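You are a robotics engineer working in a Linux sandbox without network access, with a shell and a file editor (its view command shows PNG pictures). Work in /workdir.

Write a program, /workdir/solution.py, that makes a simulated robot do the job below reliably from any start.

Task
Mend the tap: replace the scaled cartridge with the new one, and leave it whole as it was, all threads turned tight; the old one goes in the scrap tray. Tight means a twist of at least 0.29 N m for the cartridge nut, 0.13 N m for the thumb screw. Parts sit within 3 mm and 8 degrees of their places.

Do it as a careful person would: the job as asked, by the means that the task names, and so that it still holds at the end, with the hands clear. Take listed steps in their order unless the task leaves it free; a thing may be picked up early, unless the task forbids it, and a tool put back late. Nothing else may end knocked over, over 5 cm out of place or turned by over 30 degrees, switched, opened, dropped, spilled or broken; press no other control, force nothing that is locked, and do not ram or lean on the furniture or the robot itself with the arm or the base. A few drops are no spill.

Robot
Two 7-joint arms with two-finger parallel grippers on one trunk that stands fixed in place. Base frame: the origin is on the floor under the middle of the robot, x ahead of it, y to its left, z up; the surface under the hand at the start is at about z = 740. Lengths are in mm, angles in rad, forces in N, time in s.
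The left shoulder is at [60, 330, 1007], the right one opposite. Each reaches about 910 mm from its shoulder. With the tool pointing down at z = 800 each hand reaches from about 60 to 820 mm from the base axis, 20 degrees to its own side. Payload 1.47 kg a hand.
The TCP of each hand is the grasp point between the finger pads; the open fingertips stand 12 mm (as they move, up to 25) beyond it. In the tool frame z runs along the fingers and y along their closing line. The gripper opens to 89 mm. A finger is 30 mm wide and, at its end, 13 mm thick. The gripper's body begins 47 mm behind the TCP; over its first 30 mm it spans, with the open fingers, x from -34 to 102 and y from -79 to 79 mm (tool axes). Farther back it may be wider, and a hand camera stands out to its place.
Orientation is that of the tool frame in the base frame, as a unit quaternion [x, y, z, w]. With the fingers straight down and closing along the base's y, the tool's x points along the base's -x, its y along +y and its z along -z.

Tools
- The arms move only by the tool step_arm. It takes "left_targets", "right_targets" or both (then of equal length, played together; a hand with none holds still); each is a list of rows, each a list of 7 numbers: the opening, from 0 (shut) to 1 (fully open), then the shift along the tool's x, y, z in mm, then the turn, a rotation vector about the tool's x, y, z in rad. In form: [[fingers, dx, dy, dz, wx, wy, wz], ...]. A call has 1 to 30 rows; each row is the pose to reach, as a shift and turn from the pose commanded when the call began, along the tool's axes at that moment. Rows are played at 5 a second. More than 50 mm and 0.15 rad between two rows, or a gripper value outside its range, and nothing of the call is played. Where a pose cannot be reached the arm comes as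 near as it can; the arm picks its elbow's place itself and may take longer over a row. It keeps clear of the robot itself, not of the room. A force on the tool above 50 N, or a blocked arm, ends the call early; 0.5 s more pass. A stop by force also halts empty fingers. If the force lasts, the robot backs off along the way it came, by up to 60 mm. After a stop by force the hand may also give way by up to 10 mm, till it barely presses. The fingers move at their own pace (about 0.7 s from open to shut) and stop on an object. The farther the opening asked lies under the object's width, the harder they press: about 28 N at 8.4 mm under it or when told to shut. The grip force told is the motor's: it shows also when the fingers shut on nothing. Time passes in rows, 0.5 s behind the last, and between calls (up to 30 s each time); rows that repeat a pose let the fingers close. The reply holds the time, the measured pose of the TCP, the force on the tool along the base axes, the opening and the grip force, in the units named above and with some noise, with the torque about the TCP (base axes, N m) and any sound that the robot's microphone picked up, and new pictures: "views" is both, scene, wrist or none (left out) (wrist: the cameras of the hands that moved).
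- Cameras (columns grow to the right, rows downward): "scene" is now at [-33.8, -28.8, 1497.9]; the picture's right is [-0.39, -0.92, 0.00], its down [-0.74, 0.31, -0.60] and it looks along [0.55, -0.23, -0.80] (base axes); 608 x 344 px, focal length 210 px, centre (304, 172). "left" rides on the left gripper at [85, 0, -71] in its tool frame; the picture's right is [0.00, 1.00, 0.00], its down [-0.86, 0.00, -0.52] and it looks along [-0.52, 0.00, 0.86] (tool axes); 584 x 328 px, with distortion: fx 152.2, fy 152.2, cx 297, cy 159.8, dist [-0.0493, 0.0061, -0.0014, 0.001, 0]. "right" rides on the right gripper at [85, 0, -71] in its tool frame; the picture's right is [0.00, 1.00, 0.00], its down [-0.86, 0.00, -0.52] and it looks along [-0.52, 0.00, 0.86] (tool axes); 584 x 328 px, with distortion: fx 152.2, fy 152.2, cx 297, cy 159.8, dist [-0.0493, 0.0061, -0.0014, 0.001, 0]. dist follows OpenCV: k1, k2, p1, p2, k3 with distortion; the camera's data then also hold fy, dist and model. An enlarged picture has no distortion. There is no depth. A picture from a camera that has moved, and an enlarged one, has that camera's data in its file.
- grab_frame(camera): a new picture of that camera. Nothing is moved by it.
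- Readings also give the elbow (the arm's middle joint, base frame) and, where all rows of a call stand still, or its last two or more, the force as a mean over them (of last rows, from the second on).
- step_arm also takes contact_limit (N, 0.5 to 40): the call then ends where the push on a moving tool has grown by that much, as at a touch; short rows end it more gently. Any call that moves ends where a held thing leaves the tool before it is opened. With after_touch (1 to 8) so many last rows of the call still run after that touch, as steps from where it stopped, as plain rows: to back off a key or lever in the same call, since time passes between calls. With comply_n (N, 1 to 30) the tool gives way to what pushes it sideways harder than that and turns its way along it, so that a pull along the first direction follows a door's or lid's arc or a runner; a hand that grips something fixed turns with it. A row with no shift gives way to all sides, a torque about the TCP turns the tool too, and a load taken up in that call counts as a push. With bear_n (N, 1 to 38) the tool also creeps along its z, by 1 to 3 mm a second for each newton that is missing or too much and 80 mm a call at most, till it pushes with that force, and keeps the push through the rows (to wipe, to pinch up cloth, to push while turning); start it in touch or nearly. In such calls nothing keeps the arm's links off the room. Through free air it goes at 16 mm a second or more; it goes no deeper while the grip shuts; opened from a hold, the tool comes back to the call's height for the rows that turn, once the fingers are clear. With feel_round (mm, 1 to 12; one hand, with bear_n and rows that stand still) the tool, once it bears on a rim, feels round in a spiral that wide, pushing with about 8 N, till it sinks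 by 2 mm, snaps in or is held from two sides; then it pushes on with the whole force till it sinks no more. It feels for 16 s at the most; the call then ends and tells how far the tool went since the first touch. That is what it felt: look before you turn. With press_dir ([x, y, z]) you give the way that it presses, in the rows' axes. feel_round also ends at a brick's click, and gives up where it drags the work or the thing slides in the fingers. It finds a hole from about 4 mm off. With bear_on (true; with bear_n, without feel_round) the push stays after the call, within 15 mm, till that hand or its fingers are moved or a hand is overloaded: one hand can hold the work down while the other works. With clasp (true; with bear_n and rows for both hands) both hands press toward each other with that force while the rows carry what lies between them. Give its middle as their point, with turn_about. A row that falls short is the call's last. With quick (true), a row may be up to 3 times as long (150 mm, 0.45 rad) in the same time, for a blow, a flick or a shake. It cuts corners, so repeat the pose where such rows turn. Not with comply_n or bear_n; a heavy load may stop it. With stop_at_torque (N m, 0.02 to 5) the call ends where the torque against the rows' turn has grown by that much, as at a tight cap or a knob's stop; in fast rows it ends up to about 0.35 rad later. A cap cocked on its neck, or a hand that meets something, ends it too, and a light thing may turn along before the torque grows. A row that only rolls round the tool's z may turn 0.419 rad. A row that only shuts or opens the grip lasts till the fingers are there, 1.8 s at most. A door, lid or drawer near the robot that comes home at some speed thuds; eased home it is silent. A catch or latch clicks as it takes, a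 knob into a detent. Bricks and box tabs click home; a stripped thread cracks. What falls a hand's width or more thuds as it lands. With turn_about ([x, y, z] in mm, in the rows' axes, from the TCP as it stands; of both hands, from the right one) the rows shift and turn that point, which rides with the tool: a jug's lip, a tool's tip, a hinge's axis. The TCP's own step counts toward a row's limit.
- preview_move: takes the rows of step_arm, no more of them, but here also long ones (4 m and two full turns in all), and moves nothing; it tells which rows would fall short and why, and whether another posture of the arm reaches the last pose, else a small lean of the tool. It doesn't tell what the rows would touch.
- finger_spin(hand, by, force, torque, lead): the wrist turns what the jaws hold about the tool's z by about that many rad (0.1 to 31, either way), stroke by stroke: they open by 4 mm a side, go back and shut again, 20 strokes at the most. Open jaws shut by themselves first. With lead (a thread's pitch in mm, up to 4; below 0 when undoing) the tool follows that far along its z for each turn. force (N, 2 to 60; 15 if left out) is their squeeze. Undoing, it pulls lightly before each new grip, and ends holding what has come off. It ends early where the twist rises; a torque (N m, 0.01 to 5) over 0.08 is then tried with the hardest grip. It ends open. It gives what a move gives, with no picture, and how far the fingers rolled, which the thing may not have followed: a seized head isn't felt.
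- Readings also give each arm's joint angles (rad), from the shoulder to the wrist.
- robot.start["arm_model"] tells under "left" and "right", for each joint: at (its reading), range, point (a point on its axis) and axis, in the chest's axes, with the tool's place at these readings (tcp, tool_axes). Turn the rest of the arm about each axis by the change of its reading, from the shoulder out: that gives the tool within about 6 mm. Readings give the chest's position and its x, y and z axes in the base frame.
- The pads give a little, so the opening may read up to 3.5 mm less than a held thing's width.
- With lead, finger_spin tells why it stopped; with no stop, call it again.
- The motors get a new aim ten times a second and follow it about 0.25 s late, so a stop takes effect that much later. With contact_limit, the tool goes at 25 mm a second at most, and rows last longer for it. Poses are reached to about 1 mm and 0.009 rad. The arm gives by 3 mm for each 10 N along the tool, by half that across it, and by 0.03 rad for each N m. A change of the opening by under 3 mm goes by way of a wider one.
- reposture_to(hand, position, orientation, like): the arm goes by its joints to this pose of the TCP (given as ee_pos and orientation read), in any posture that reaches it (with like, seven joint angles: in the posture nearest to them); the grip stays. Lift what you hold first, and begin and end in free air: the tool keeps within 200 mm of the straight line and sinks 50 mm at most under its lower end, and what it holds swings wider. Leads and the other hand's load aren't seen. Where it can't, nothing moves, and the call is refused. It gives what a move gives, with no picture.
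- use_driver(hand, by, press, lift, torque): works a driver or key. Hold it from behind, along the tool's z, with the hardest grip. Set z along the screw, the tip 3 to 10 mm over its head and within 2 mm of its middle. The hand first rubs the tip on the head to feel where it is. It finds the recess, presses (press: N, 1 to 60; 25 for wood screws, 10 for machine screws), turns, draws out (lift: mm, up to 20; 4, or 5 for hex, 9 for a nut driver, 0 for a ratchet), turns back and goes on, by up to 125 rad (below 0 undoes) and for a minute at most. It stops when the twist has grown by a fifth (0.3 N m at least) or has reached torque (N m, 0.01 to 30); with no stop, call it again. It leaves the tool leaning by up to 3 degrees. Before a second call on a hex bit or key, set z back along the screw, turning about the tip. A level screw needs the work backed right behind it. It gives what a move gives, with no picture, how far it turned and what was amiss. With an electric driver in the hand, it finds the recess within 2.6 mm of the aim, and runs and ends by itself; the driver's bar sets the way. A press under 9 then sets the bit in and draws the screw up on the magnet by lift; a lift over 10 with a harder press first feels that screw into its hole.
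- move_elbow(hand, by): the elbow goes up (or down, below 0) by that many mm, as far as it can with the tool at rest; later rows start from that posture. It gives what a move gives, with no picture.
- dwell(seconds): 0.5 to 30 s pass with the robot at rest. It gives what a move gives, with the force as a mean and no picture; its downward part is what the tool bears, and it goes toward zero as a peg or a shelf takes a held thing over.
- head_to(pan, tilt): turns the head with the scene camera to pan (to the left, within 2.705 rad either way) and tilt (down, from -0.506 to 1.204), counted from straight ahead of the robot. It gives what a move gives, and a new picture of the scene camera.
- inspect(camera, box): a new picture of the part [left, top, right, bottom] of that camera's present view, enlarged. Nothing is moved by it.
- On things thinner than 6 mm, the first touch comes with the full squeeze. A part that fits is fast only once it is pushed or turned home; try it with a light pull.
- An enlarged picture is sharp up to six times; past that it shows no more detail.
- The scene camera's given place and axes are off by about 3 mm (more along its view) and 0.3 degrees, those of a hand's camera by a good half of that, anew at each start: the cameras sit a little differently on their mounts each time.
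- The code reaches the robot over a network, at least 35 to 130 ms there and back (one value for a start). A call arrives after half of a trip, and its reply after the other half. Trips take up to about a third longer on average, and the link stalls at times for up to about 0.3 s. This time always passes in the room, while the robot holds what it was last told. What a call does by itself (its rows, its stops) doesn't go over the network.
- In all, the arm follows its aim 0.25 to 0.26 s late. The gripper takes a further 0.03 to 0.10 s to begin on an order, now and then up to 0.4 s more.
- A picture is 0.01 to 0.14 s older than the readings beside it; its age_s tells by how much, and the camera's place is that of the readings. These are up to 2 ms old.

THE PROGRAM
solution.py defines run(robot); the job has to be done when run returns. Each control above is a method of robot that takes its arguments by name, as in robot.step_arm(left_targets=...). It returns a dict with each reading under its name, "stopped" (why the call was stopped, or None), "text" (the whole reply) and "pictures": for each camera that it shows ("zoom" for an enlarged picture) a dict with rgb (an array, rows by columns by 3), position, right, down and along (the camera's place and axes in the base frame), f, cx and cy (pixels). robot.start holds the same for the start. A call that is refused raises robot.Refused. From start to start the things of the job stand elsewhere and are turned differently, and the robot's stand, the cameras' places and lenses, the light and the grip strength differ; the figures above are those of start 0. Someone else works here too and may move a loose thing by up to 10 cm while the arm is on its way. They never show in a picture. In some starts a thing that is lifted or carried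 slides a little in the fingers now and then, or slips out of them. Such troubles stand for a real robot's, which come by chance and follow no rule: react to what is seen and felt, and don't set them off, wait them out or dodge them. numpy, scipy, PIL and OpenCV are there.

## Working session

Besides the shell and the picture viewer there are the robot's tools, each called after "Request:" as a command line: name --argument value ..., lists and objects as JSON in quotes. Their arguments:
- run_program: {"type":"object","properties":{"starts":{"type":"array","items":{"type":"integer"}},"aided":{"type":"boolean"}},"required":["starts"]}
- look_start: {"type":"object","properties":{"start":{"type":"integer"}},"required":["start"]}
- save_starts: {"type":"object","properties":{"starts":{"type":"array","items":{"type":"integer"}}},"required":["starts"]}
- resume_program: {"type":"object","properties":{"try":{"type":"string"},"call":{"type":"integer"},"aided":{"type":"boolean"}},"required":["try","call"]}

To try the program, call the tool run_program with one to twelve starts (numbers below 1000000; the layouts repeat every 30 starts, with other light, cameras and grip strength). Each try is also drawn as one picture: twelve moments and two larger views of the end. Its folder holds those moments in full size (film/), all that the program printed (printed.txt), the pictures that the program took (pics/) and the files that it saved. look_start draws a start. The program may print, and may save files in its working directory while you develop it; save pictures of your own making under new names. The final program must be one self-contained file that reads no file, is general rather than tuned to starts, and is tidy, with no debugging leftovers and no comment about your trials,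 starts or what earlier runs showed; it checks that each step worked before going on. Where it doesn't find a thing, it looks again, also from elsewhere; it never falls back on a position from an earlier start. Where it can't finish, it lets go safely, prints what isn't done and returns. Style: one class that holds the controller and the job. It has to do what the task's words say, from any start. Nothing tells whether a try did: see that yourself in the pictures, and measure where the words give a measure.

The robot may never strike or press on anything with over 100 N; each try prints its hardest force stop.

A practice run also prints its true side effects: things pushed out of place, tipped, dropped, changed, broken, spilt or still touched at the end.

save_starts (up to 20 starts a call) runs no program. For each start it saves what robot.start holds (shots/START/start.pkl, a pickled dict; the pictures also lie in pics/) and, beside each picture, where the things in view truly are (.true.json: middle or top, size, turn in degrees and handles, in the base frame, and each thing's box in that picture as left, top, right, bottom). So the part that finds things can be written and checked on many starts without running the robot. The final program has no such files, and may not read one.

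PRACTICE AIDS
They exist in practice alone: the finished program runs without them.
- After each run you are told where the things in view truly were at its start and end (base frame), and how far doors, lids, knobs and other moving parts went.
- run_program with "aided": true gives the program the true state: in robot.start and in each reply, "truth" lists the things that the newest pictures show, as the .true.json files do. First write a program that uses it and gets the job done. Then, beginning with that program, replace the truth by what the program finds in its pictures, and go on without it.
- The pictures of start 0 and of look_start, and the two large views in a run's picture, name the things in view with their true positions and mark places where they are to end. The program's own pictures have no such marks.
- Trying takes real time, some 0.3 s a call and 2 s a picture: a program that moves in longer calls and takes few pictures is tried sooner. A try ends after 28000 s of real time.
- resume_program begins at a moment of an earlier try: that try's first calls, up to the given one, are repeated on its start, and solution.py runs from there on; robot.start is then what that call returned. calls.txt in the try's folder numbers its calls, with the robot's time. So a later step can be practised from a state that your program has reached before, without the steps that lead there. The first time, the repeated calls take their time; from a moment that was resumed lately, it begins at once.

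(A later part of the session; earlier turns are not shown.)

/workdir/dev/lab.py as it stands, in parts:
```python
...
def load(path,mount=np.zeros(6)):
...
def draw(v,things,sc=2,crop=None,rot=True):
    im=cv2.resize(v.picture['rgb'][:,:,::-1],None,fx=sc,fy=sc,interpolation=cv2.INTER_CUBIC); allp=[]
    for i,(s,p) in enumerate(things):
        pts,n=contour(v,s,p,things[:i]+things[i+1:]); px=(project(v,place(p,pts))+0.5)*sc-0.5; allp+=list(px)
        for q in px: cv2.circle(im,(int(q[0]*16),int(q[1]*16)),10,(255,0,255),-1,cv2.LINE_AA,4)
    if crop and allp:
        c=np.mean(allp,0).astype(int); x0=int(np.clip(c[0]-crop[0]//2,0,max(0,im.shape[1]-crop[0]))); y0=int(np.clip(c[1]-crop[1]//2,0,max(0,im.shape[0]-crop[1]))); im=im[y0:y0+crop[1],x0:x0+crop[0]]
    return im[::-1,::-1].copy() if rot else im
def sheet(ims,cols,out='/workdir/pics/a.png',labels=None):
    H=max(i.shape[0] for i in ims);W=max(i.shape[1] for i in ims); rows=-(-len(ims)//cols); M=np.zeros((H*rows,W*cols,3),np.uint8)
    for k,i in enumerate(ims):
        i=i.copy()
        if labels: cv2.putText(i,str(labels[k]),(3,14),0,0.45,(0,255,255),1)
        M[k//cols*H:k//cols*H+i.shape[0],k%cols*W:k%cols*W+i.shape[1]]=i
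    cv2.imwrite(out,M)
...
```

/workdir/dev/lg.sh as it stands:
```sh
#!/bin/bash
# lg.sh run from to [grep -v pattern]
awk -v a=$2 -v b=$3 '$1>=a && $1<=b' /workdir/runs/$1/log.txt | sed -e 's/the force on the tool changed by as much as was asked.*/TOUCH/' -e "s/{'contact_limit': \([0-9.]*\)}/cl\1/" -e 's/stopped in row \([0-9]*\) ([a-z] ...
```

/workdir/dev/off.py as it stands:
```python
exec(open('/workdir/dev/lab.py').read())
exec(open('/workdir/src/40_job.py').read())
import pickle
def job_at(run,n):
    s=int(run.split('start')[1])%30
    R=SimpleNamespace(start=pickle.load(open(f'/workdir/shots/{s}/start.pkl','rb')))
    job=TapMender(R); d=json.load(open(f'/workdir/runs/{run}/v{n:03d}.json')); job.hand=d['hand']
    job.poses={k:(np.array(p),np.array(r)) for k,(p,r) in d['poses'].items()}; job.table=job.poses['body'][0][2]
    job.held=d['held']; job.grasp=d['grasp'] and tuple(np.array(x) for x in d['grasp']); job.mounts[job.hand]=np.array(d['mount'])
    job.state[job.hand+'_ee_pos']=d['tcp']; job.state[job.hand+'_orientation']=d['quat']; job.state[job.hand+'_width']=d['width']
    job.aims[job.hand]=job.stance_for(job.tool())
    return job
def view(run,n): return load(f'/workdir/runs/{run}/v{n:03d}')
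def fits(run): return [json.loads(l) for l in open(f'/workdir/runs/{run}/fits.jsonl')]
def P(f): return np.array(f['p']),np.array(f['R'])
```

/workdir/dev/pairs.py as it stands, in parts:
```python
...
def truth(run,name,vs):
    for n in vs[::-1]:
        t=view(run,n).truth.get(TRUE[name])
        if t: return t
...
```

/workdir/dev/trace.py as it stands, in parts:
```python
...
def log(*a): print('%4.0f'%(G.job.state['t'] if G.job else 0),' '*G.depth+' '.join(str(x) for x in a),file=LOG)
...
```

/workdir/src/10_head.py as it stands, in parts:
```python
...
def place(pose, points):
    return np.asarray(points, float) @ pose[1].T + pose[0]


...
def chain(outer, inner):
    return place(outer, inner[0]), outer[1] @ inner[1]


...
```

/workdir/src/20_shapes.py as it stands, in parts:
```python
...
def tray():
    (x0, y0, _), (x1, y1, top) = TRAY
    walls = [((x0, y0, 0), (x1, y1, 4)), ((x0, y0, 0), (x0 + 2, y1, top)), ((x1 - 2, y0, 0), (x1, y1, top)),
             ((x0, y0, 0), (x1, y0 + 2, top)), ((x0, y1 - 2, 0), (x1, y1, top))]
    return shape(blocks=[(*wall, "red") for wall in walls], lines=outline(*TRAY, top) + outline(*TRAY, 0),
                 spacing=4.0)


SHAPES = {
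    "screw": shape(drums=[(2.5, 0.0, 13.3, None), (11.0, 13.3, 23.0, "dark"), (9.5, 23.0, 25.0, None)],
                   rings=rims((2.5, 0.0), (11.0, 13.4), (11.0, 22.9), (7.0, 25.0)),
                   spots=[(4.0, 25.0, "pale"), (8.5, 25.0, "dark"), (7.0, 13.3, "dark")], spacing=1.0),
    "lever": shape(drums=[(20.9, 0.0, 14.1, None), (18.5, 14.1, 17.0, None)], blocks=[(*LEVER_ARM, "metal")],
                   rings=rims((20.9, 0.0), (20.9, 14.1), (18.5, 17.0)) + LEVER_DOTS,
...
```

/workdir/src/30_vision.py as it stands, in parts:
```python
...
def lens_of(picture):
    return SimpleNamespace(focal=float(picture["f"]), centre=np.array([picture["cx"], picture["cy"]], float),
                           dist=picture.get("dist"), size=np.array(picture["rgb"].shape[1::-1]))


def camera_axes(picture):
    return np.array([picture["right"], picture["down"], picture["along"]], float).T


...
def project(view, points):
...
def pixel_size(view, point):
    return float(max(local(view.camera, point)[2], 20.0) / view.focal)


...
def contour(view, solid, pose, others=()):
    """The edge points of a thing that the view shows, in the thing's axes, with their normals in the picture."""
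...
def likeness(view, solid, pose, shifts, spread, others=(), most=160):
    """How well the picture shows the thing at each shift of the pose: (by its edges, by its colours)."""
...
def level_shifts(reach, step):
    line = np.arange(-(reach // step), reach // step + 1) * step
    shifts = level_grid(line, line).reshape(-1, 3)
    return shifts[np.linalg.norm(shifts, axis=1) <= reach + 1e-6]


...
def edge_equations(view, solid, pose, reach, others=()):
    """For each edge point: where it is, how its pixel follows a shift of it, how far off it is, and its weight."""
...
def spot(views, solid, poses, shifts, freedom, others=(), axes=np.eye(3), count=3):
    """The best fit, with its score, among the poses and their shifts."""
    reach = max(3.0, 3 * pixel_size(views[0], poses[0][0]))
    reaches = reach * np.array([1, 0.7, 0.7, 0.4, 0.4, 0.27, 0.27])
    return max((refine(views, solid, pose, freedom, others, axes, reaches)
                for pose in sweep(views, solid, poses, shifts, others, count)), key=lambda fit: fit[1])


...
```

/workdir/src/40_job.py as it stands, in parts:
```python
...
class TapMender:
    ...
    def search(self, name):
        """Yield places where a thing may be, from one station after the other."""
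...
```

View /workdir/pics/a.png

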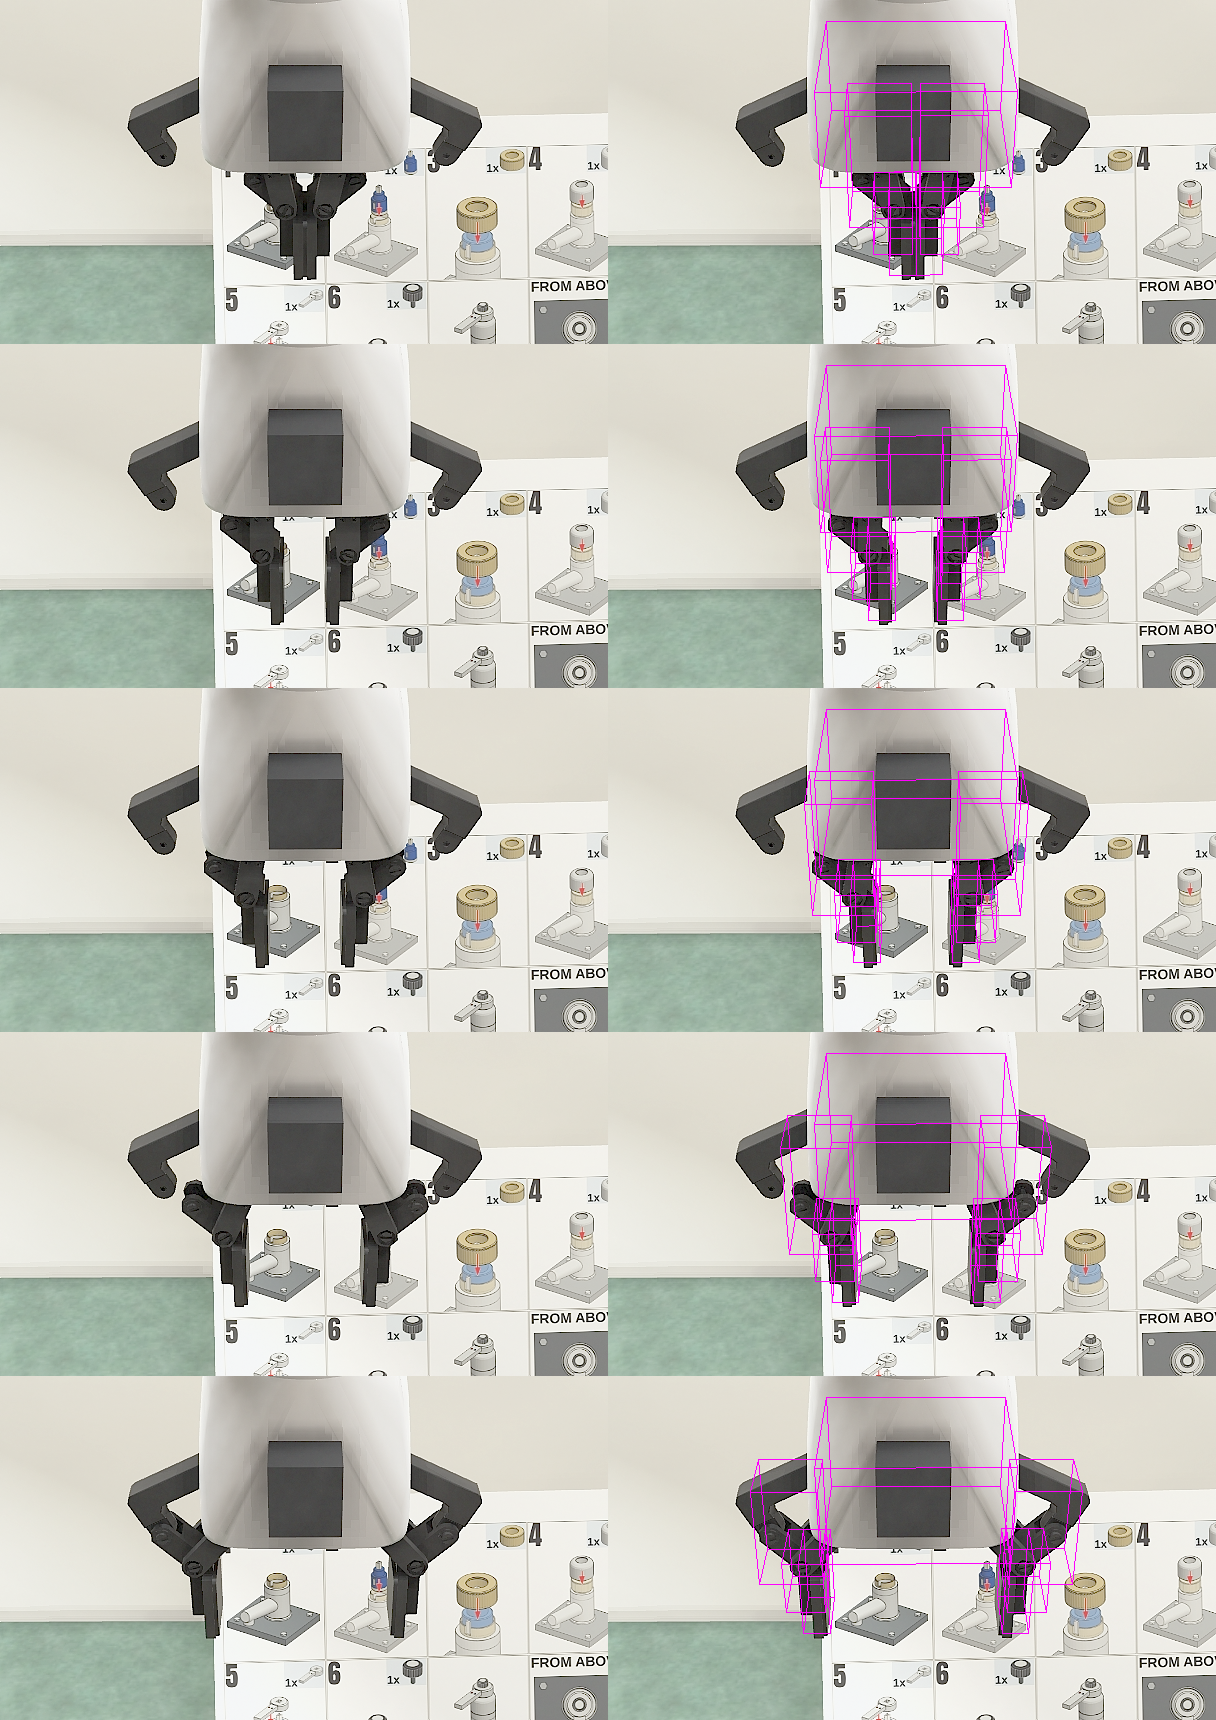

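```bash
cd /workdir && cat > dev/t18.py <<'EOF'
exec(open('/workdir/dev/lab.py').read())
import pickle
z,T,w=pickle.load(open('runs/028_start0/hand.pkl','rb'))[0]
l=lens_of(z); l.camera=(np.array(z['position']),camera_axes(z))
for p in [(0,65,-30),(0,65,-35),(0,65,-40),(0,79,-55),(0,79,-60),(0,46,-80),(0,46,-90),(0,0,24.5)]: print(p,project(l,place(T,np.array(p,float))))
EOF
python3 dev/t18.py; W=180 dev/lg.sh 024_start33 440 470 ' spot ' | head -30;  W=180 dev/lg.sh 024_start29 1174 1420 ' \. \|> exam' | head -50
```

```text
(0, 65, -30) [435.58 173.96]
(0, 65, -35) [436.24 165.98]
(0, 65, -40) [436.91 157.92]
(0, 79, -55) [467.12 133.16]
(0, 79, -60) [467.96 124.75]
(0, 46, -80) [403.23  90.31]
(0, 46, -90) [404.27  72.46]
(0, 0, 24.5) [308.18 256.13]
 448 . 11 r [709.6 -25.5 806. ] t0.00 y-4.17 [0.5 1.2 -0.2 0.7 0.2 1.3 1.4] F [0.5, 0.4, -0.4] Mz 0.0 w 42.4 0.0 
 450 . 7 r [709.4 -26. 775.8] t0.00 y-4.17 [0.5 1.2 -0.2 0.7 0.2 1.2 1.4] F [0.6, 0.0, 1.4] Mz -0.04 w 42.4 0.0 cl5 
 451 . 1 r [710.5 -25.7 775.5] t0.00 y-4.17 [0.5 1.2 -0.2 0.7 0.2 1.3 1.4] F [-0.7, -0.1, 0.3] Mz 0.0 w 34.6 27.8 
 451 > lift r
 452 . 6 r [710.3 -26. 807.2] t0.00 y-4.17 [0.5 1.2 -0.2 0.6 0.2 1.3 1.4] F [0.2, -0.2, -1.0] Mz -0.02 w 34.6 28.2 cl35 
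 452 > park r
 452 > put_in_tray r 1.57
 452 ! put_in_tray RuntimeError('the scrap tray is out of reach')
 452 ! park RuntimeError('the scrap tray is out of reach')
 452 ! set_aside RuntimeError('the scrap tray is out of reach')
 452 ! scrap_old RuntimeError('the scrap tray is out of reach')
 452 > make_safe r
 452 > lift r
 454 . 3 r [710. -25.8 822.4] t0.00 y-4.17 [0.5 1.2 -0.2 0.6 0.2 1.4 1.4] F [0.3, -0.1, -0.1] Mz -0.04 w 34.6 28.0 cl35 
 454 > park r
 454 > put_in_tray r 1.57
 454 ! put_in_tray RuntimeError('the scrap tray is out of reach')
 454 ! park RuntimeError('the scrap tray is out of reach')
 454 > lift r
 456 . 3 r [709.9 -25.4 836. ] t0.00 y-4.17 [0.5 1.2 -0.2 0.6 0.2 1.4 1.4] F [-0.2, 0.2, -0.7] Mz 0.02 w 34.6 28.0 cl35 
 456 > set_down r [447.1 -149.8 739.7] -2.71 1.52
 461 . 21 r [444.2 -151.5 799.3] t0.00 y-2.71 [0.5 0.1 -0. 2.4 0. 0.6 0. ] F [-0.7, 0.2, -1.0] Mz 0.01 w 34.6 27.5 
 461 > in_hand r
 461 < in_hand 0.75 ([36. 0.2 16.5] ln1.50 x1.44 z-3.14)ERR[0.5 -2.1 -0.9] t94/90 dyaw 98
 463 . 2 r [446.6 -150.1 789.5] t0.12 y-2.70 [0.5 0.2 -0. 2.3 0. 0.7 -0. ] F [0.5, 0.4, -0.5] Mz -0.03 w 34.6 27.8 cl4 
 465 . 7 r [447.1 -149.7 779.6] t0.12 y-2.70 [0.5 0.3 -0. 2.3 0. 0.7 -0. ] F [-0.2, -0.1, 0.8] Mz 0.0 w 34.6 27.6 cl2.5 r5 TOUCH
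 465 > let_go r
 465 . 1 r [446.8 -149.6 780.6] t0.12 y-2.70 [0.5 0.3 -0. 2.3 0. 0.7 -0. ] F [0.8, -0.8, -0.1] Mz 0.0 w 34.6 27.9 
 466 . 1 r [447.5 -149.6 780.4] t0.12 y-2.70 [0.5 0.3 -0. 2.3 0. 0.7 -0. ] F [-0.4, -0.1, -0.6] Mz -0.02 w 48.6 0.2 
 468 . 4 r [451. -147.8 813.5] t0.12 y-2.70 [0.5 0.2 -0. 2.3 0. 0.8 -0. ] F [1.0, 0.1, -0.6] Mz 0.0 w 48.6 0.0 
1174 > put_on l lever
1174 > locate l lever
1176 spot lever [v145] 3 [([445.2 99.9 869. ] ln0.03 x-3.14 z2.73) 0.49] ERR[-2. -0.1 4.5] t1/4 dyaw 0 0.3s
1176 < examine [([445.2 99.9 869. ] ln0.03 x-3.14 z2.73) 0.49] ERR[-2. -0.1 4.5] t1/4 dyaw 0
1176 < locate ([445.2 99.9 869. ] ln0.03 x-3.14 z2.73) ERR[-2. -0.1 4.5] t1/4 dyaw 0
1176 > pick_up l lever ([445.2 99.9 869. ] ln0.03 x-3.14 z2.73)
1181 > lift l
1182 > insert l lever
1184 ! insert RuntimeError('the lever slipped out of the fingers')
1184 ! put_on RuntimeError('the lever slipped out of the fingers')
1184 > make_safe l
1187 > put_on l lever
1187 > locate l lever
1187 > watch_tap l
1190 spot body [v146] 5 [([446.7 100.8 740.5] ln0.00 x-3.14 z-1.34) 0.59] 0.2s
1190 spot body [v146] 5 [([450.8 100.3 740.5] ln0.00 x-3.06 z2.46) 0.32] 0.1s
1190 spot body [v146] 5 [([450.2 100.7 740.5] ln0.00 x3.07 z2.79) 0.29] 0.1s
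1190 spot body [v146] 5 [([450.3 100.6 740.5] ln0.00 x-2.91 z2.70) 0.21] 0.1s
1194 spot lever [v147] 3 [([434.2 101. 864.9] ln0.03 x-3.14 z0.18) 0.31] ERR[43.4 68.9 120.2] t1/39 dyaw -77 0.5s
1194 spot lever [v147] 320 [([433.2 100.9 880.8] ln3.07 x3.13 z-2.93) 0.36] ERR[41.7 69. 120.7] t175/39 dyaw -78 7.5s
1205 any lever [v148 v147] [([447.1 100.9 865.2] ln3.06 x-3.00 z-2.52) 0.24] ERR[55.9 63.7 105.1] t175/39 dyaw -69 13.1s
1205 < examine [([447.1 100.9 865.2] ln3.06 x-3.00 z-2.52) 0.00] ERR[55.9 63.7 105.1] t175/39 dyaw -69
1223 spot lever [v150] 160 [([468.9 354.9 775.5] ln1.58 x1.58 z0.01) 0.08] ERR[120.2 356.7 16.7] t90/39 dyaw -167 2.9s
1223 spot lever [v151] 320 [([361.3 66.8 757.2] ln3.07 x-1.71 z-0.32) 0.51] ERR[0.1 0.9 -4.9] t175/39 dyaw 3 3.9s
1223 spot lever [v152] 160 [([483.9 430.6 775.3] ln1.62 x-1.26 z-2.84) 0.14] ERR[129. 363.9 17. ] t92/39 dyaw 29 2.3s
1223 spot lever [v153] 160 [([360.6 66.7 757.3] ln3.03 x-1.71 z-0.18) 0.58] ERR[-0. 0.8 -5. ] t173/39 dyaw 4 2.4s
1223 spot lever [v154] 160 [([346.1 -39.9 757.4] ln2.99 x1.44 z-0.14) 0.45] ERR[-5.3 -38.4 -5.1] t171/39 dyaw -175 2.3s
1242 spot lever [v155] 3 [([360.3 67.7 757.4] ln3.04 x-1.70 z-0.14) 0.47] ERR[-0.1 1.8 -5. ] t174/39 dyaw 4 0.4s
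1242 spot lever [v155] 320 [([360.6 66.7 758.3] ln3.08 x-1.69 z0.49) 0.47] ERR[-0.1 1.2 -5.3] t176/39 dyaw 5 6.6s
1253 any lever [v156 v155] [([360.9 71.8 750.7] ln2.99 x-1.67 z0.85) 0.35] ERR[1.3 7.2 -15.9] t171/39 dyaw 6 10.2s
1253 < examine [([360.9 71.8 750.7] ln2.99 x-1.67 z0.85) 0.00] ERR[1.3 7.2 -15.9] t171/39 dyaw 6
1267 spot lever [v157] 3 [([360.7 67.8 757.3] ln3.06 x-1.70 z-0.21) 0.47] ERR[0.1 1.9 -4.9] t175/39 dyaw 4 0.4s
1267 spot lever [v157] 320 [([360.8 66.9 758.2] ln3.09 x-1.69 z0.44) 0.47] ERR[0.1 1.3 -5.3] t176/39 dyaw 5 7.0s
1279 any lever [v158 v157] [([361.1 72. 750.5] ln2.99 x-1.67 z0.85) 0.36] ERR[1.5 7.4 -16. ] t171/39 dyaw 6 10.0s
1279 < examine [([361.1 72. 750.5] ln2.99 x-1.67 z0.85) 0.00] ERR[1.5 7.4 -16. ] t171/39 dyaw 6
1292 spot lever [v160] 160 [([493.6 340. 775.4] ln1.57 x1.87 z0.30) 0.08] ERR[134.8 342.6 16.7] t90/39 dyaw -150 2.9s
1292 spot lever [v161] 160 [([487.3 366.9 776.1] ln1.57 x1.87 z0.30) 0.09] ERR[128.5 369.4 16.4] t90/39 dyaw -150 2.8s
1292 spot lever [v162] 160 [([359. 64.3 757.1] ln3.12 x-1.58 z-2.44) 0.31] ERR[1.5 -1.8 -4.8] t178/39 dyaw 11 2.9s
1292 spot lever [v163] 160 [([283.8 121.1 757.4] ln3.14 x-0.48 z-0.96) 0.02] ERR[-43.1 73.2 -5. ] t179/39 dyaw 74 2.4s
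1292 spot lever [v164] 160 [([199.2 55.6 757.8] ln3.13 x-1.58 z1.33) 0.16] ERR[-158.2 -10.3 -5.1] t179/39 dyaw 11 2.3s
1311 spot lever [v165] 3 [([361.4 69.1 757.2] ln3.12 x-1.70 z-0.99) 0.42] ERR[0.1 3.2 -4.8] t178/39 dyaw 4 0.3s
1311 spot lever [v165] 320 [([361.4 68.8 757.9] ln3.11 x-1.70 z0.33) 0.43] ERR[0.4 3.2 -5.1] t177/39 dyaw 4 7.2s
1322 any lever [v166 v165] [([360.9 71.4 751.3] ln2.99 x-1.67 z0.78) 0.35] ERR[1.4 6.8 -15.1] t171/39 dyaw 6 10.4s
1322 < examine [([360.9 71.4 751.3] ln2.99 x-1.67 z0.78) 0.00] ERR[1.4 6.8 -15.1] t171/39 dyaw 6
1341 spot lever [v168] 320 [([362.1 69. 758.1] ln3.10 x-1.71 z0.53) 0.44] ERR[0.6 3.5 -5.3] t177/39 dyaw 3 4.6s
1341 spot lever [v169] 160 [([361.6 69. 758.2] ln3.08 x-1.71 z0.38) 0.46] ERR[0.4 3.5 -5.3] t176/39 dyaw 4 2.0s
1341 spot lever [v170] 160 [([346.7 -32.9 757.6] ln3.00 x1.44 z-0.19) 0.39] ERR[-4.6 -31.4 -5.1] t171/39 dyaw -175 2.8s
1341 spot lever [v171] 320 [([357. 67.9 742. ] ln0.08 x1.08 z1.36) 0.21] ERR[16.2 66.4 -6.1] t4/39 dyaw 163 3.0s
1341 spot lever [v172] 160 [([257.4 -22.7 761.7] ln1.58 x2.66 z-2.06) 0.03] ERR[-133.3 -46.5 2.6] t90/39 dyaw -105 2.4s
1365 spot lever [v173] 3 [([360.7 67.6 758.3] ln3.04 x-1.69 z0.25) 0.46] ERR[0.4 2.1 -5.4] t174/39 dyaw 5 0.4s
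```

```bash
cd /workdir && cat > dev/t16.py <<'EOF'
exec(open('/workdir/dev/off.py').read())
run='024_start29'; F=fits(run); ims=[]
for n in (155,156):
    v=view(run,n); f=[x for x in F if n in x['views'] and x['name']=='lever'][-1]
    ims+=[draw(v,[],1),draw(v,[(SHAPES['lever'],P(f))],1)]; print(v.truth['tap lever'])
sheet(ims,2)
EOF
python3 dev/t16.py; W=200 dev/lg.sh 024_start29 1176 1186
```

```text
{'name': 'tap lever', 'centre': [357.0, 32.0, 754.0], 'size': [39.0, 107.0, 17.0], 'yaw': -12.0, 'tilt': 39, 'foot_top_z': [728.0, 780.0]}
{'name': 'tap lever', 'centre': [357.0, 32.0, 754.0], 'size': [39.0, 107.0, 17.0], 'yaw': -12.0, 'tilt': 39, 'foot_top_z': [728.0, 780.0]}
1176 . 6 l [446.5 100. 926.8] t0.00 y0.00 [0.3 -0. 0.3 2.2 0. 1. -2.6] F [0.4, -0.9, -0.2] Mz 0.01 w 88.9 0.1 
1176 spot lever [v145] 3 [([445.2 99.9 869. ] ln0.03 x-3.14 z2.73) 0.49] ERR[-2. -0.1 4.5] t1/4 dyaw 0 0.3s
1176 < examine [([445.2 99.9 869. ] ln0.03 x-3.14 z2.73) 0.49] ERR[-2. -0.1 4.5] t1/4 dyaw 0
1176 < locate ([445.2 99.9 869. ] ln0.03 x-3.14 z2.73) ERR[-2. -0.1 4.5] t1/4 dyaw 0
1176 > pick_up l lever ([445.2 99.9 869. ] ln0.03 x-3.14 z2.73)
1177 . 3 l [443.4 99.9 918.4] t0.03 y0.00 [0.3 -0. 0.3 2.2 0. 0.9 -2.6] F [-0.7, -0.4, 0.1] Mz -0.01 w 55.0 0.0 
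1179 . 5 l [444. 100.1 895.5] t0.03 y0.00 [0.3 -0. 0.3 2.3 -0. 0.8 -2.6] F [-0.4, 0.1, -0.4] Mz 0.01 w 55.0 0.0 cl5 
1181 . 1 l [444.2 100.2 895.5] t0.03 y0.00 [0.3 -0. 0.3 2.3 -0. 0.8 -2.6] F [-0.8, 0.3, 0.3] Mz 0.04 w 38.7 27.7 
1181 > lift l
1182 . 4 l [443.8 100.6 917. ] t0.03 y0.00 [0.3 -0. 0.3 2.2 0. 0.9 -2.6] F [-0.5, 0.5, -0.9] Mz -0.02 w 38.7 27.6 cl35 
1182 > insert l lever
1184 . 3 l [448.6 103.6 925.9] t0.01 y0.00 [0.3 -0. 0.2 2.2 -0. 1. -2.6] F [-1.6, 6.5, 14.4] Mz -0.03 w 0.0 18.4 
1184 ! insert RuntimeError('the lever slipped out of the fingers')
1184 ! put_on RuntimeError('the lever slipped out of the fingers')
1184 > make_safe l
1185 . 1 l [448.5 101.7 926.3] t0.01 y0.00 [0.3 -0. 0.3 2.2 -0. 1. -2.6] F [-0.2, -0.3, 0.0] Mz -0.03 w 29.9 0.1 
```

View /workdir/pics/a.png

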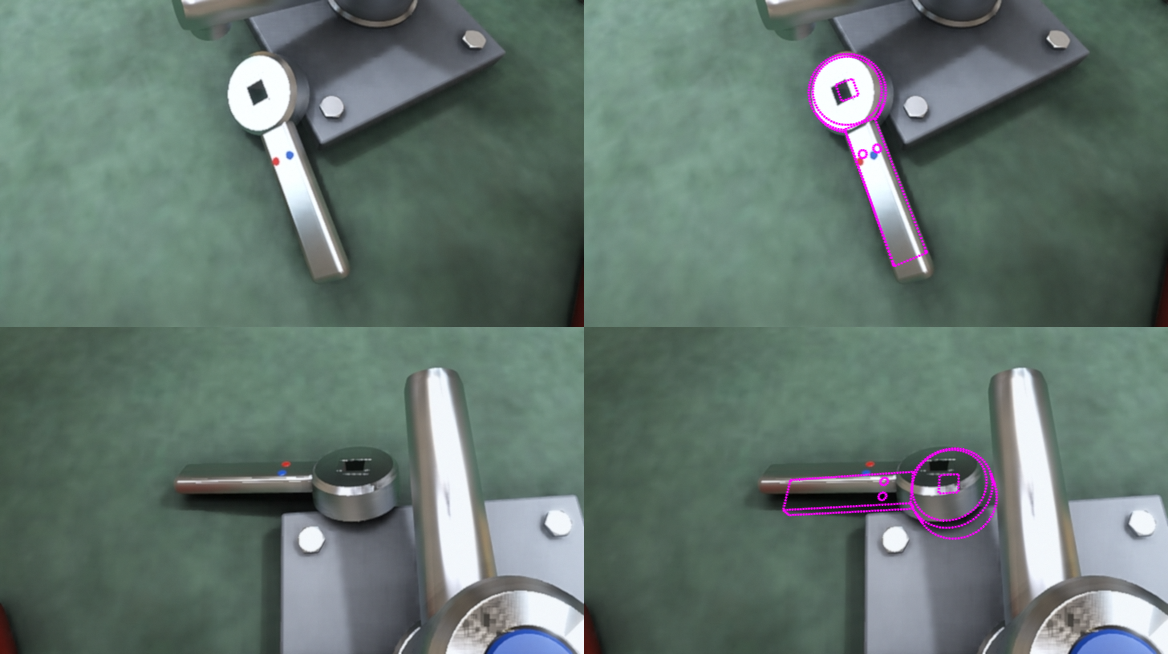

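```bash
cd /workdir && grep -h 'reposture_to' runs/02*_start*/log.txt | grep -o 'w [0-9.]* [0-9.-]*' | awk '{print ($3>10)?"held":"free"}' | sort | uniq -c; grep -h -A1 '> put_in_tray' runs/02[1-4]*/log.txt >/dev/null; for f in runs/02[1-4]*/log.txt; do awk '/> put_in_tray/{p=1} p&&/spot tray/{print FILENAME,$0; p=0}' $f; done | grep -o ') 0\.[0-9]*\]' | sort | tr '\n' ' '; W=200 dev/lg.sh 024_start35 860 875 | head -12
```

```text
     94 free
      1 held
) 0.35] ) 0.36] ) 0.38] ) 0.38] ) 0.43] ) 0.43] ) 0.43] ) 0.46] ) 0.48] ) 0.48] ) 0.55] ) 0.58] ) 0.58] ) 0.58] ) 0.60] ) 0.60] ) 0.61] ) 0.62] ) 0.63] ) 0.64] ) 0.65] ) 0.67] ) 0.67] ) 0.69] ) 0.69] ) 0.70] ) 0.70] ) 0.71] ) 0.73] ) 0.74] ) 0.75] ) 0.75] ) 0.75] ) 0.76] ) 0.77] ) 0.77] ) 0.78] ) 0.78] ) 0.78] ) 0.78]  861 . 1 r [446.7 -51.2 867.1] t0.01 y-0.60 [0.6 0.1 -0. 2.2 0. 0.8 -1.9] F [1.3, 1.6, -0.3] Mz 0.0 w 35.0 27.2 
 861 > lift r
 863 . 6 r [445.9 -51.2 900.4] t0.00 y-0.59 [0.6 0.1 -0. 2.1 0. 0.9 -1.9] F [-0.1, 0.7, -0.5] Mz 0.01 w 35.0 27.9 cl35 
 863 > park r
 863 > put_in_tray r 0.00
 867 . 18 r [492.4 -293.1 848.9] t0.00 y-0.46 [0.4 0.1 -0.3 2.3 0. 0.7 -2.6] F [-0.2, -0.5, -0.7] Mz 0.02 w 35.0 28.1 
 867 spot tray [v117] 1 [([494.2 -293.7 740.7] ln0.00 x1.82 z-2.30) 0.35] ERR[1.2 0.3 0.7] t0/0 dyaw -92 0.4s
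 867 > find_tray r
 872 . 15 r [419. -288.6 1118.6] t0.00 y-0.51 [0.4 -0.4 -0.2 2. -0.1 1.5 -2.4] F [-1.1, 0.3, 0.1] Mz 0.02 w 41.5 0.0 {'heard': 'thud'}
 874 DROP old from [418.9 -288.7 1067.7] to [465.0, -293.0, 777.0] t0 tap [446.8 -50. 740.7]
 874 ! find_tray RuntimeError('the old cartridge slipped out of the fingers')
 874 ! put_in_tray RuntimeError('the old cartridge slipped out of the fingers')
```

```bash
cd /workdir && cat > dev/t16.py <<'EOF'
exec(open('/workdir/dev/off.py').read())
import re
R=[]
for f in sorted(glob.glob('/workdir/runs/02[1-4]_start*/log.txt')):
    run=f.split('/')[-2]; p=0
    for l in open(f):
        if '> put_in_tray' in l: p=1
        if '> set_down' in l or '! put_in' in l: p=0
        m=p and re.search(r'spot tray \[v(\d+)\] 1 .*\) (0\.\d+)\]',l)
        if m: R.append((float(m[2]),run,int(m[1])))
R.sort(); print(R[:14]); ims=[];L=[]
for s,run,n in R[:5]+R[-1:]:
    v=view(run,n); job=job_at(run,n); f=[x for x in fits(run) if x['views']==[n]][0]
    held=(SHAPES['old'],chain(v.tool,job.grasp))
    ims+=[draw(v,[],1),draw(v,[(SHAPES['tray'],P(f)),held],1)]; L+=[(s,run,n),'']
    pose=P(f); w=edge_equations(v,SHAPES['tray'],pose,max(1.6,3*pixel_size(v,pose[0])),[held])[3]
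    print(run,n,s,len(w),len(contour(v,SHAPES['tray'],pose)[0]),w.mean(),likeness(v,SHAPES['tray'],pose,np.zeros((1,3)),1,[held])[1])
sheet(ims,2,labels=L)
EOF
python3 dev/t16.py
```

```text
[(0.32, '021_start2', 40), (0.35, '024_start35', 117), (0.36, '021_start2', 38), (0.38, '022_start14', 46), (0.38, '024_start29', 60), (0.43, '023_start22', 52), (0.43, '023_start26', 51), (0.43, '024_start45', 81), (0.46, '024_start29', 73), (0.48, '024_start28', 49), (0.55, '022_start9', 43), (0.58, '023_start23', 53), (0.58, '023_start25', 52), (0.58, '024_start45', 83)]
021_start2 40 0.32 122 135 0.3168864068842137 [0.99]
024_start35 117 0.35 99 116 0.35156979425771046 [1.]
021_start2 38 0.36 122 135 0.3594394779618955 [0.95]
022_start14 46 0.38 117 135 0.38005287710489283 [0.99]
024_start29 60 0.38 104 117 0.38024794064378153 [0.97]
021_start1 41 0.76 120 135 0.7619306063322259 [1.]
```

View /workdir/pics/a.png

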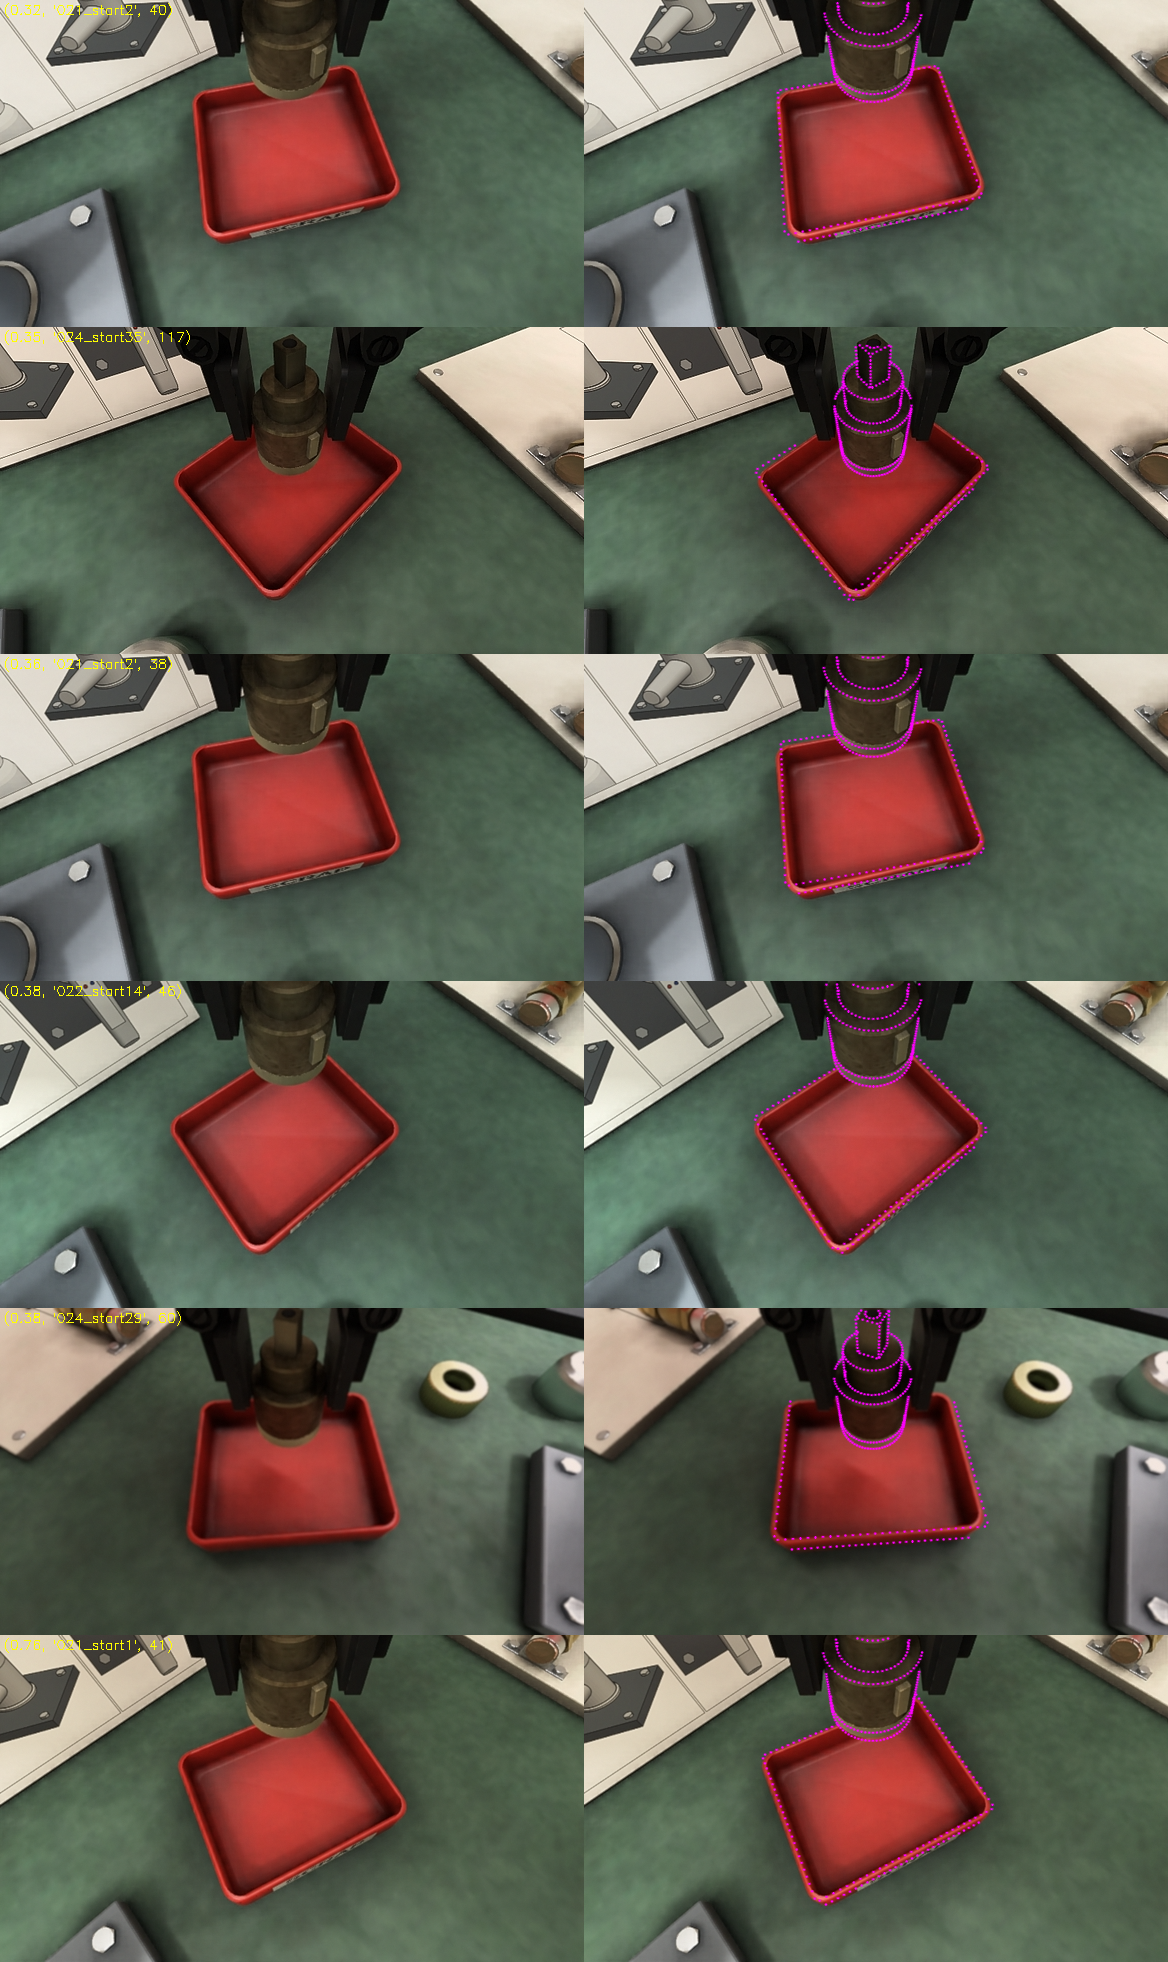

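```bash
cd /workdir && cat > dev/t19.py <<'EOF'
exec(open('/workdir/dev/off.py').read())
import re
R=[]
for f in sorted(glob.glob('/workdir/runs/02[1-4]_start*/log.txt')):
    run=f.split('/')[-2]; p=0
    for l in open(f):
        if '> put_in_tray' in l: p=1
        if '> set_down' in l or '! put_in' in l: p=0
        m=p and re.search(r'spot tray \[v(\d+)\] 1 .*\) (0\.\d+)\]',l)
        if m: R.append((float(m[2]),run,int(m[1])))
R.sort(); D=[]
for s,run,n in R[:10]+R[10::4]:
    v=view(run,n); job=job_at(run,n); D.append((v,job.poses['tray'],(SHAPES['old'],chain(v.tool,job.grasp))))
for hx,hy,top in ((58.5,48.5,30),(58,48,30),(57.5,47.5,30),(57,47,30),(56.5,46.5,30),(57.5,47.5,29),(57.5,47.5,28)):
    TRAY=(-hx,-hy,0.),(hx,hy,top); S=tray()
    sc=[spot([v],S,[p],level_shifts(24,3),(10,10,0,0,0,0.2),[h])[1] for v,p,h in D]
    print(hx,hy,top,np.percentile(sc,[0,10,50,100]))
EOF
python3 dev/t19.py
```

```text
58.5 48.5 30 [0.32 0.35 0.43 0.71]
58 48 30 [0.36 0.37 0.45 0.68]
57.5 47.5 30 [0.36 0.37 0.42 0.54]
57 47 30 [0.37 0.38 0.51 0.65]
56.5 46.5 30 [0.35 0.37 0.47 0.58]
57.5 47.5 29 [0.38 0.38 0.43 0.62]
57.5 47.5 28 [0.38 0.38 0.5  0.63]
```

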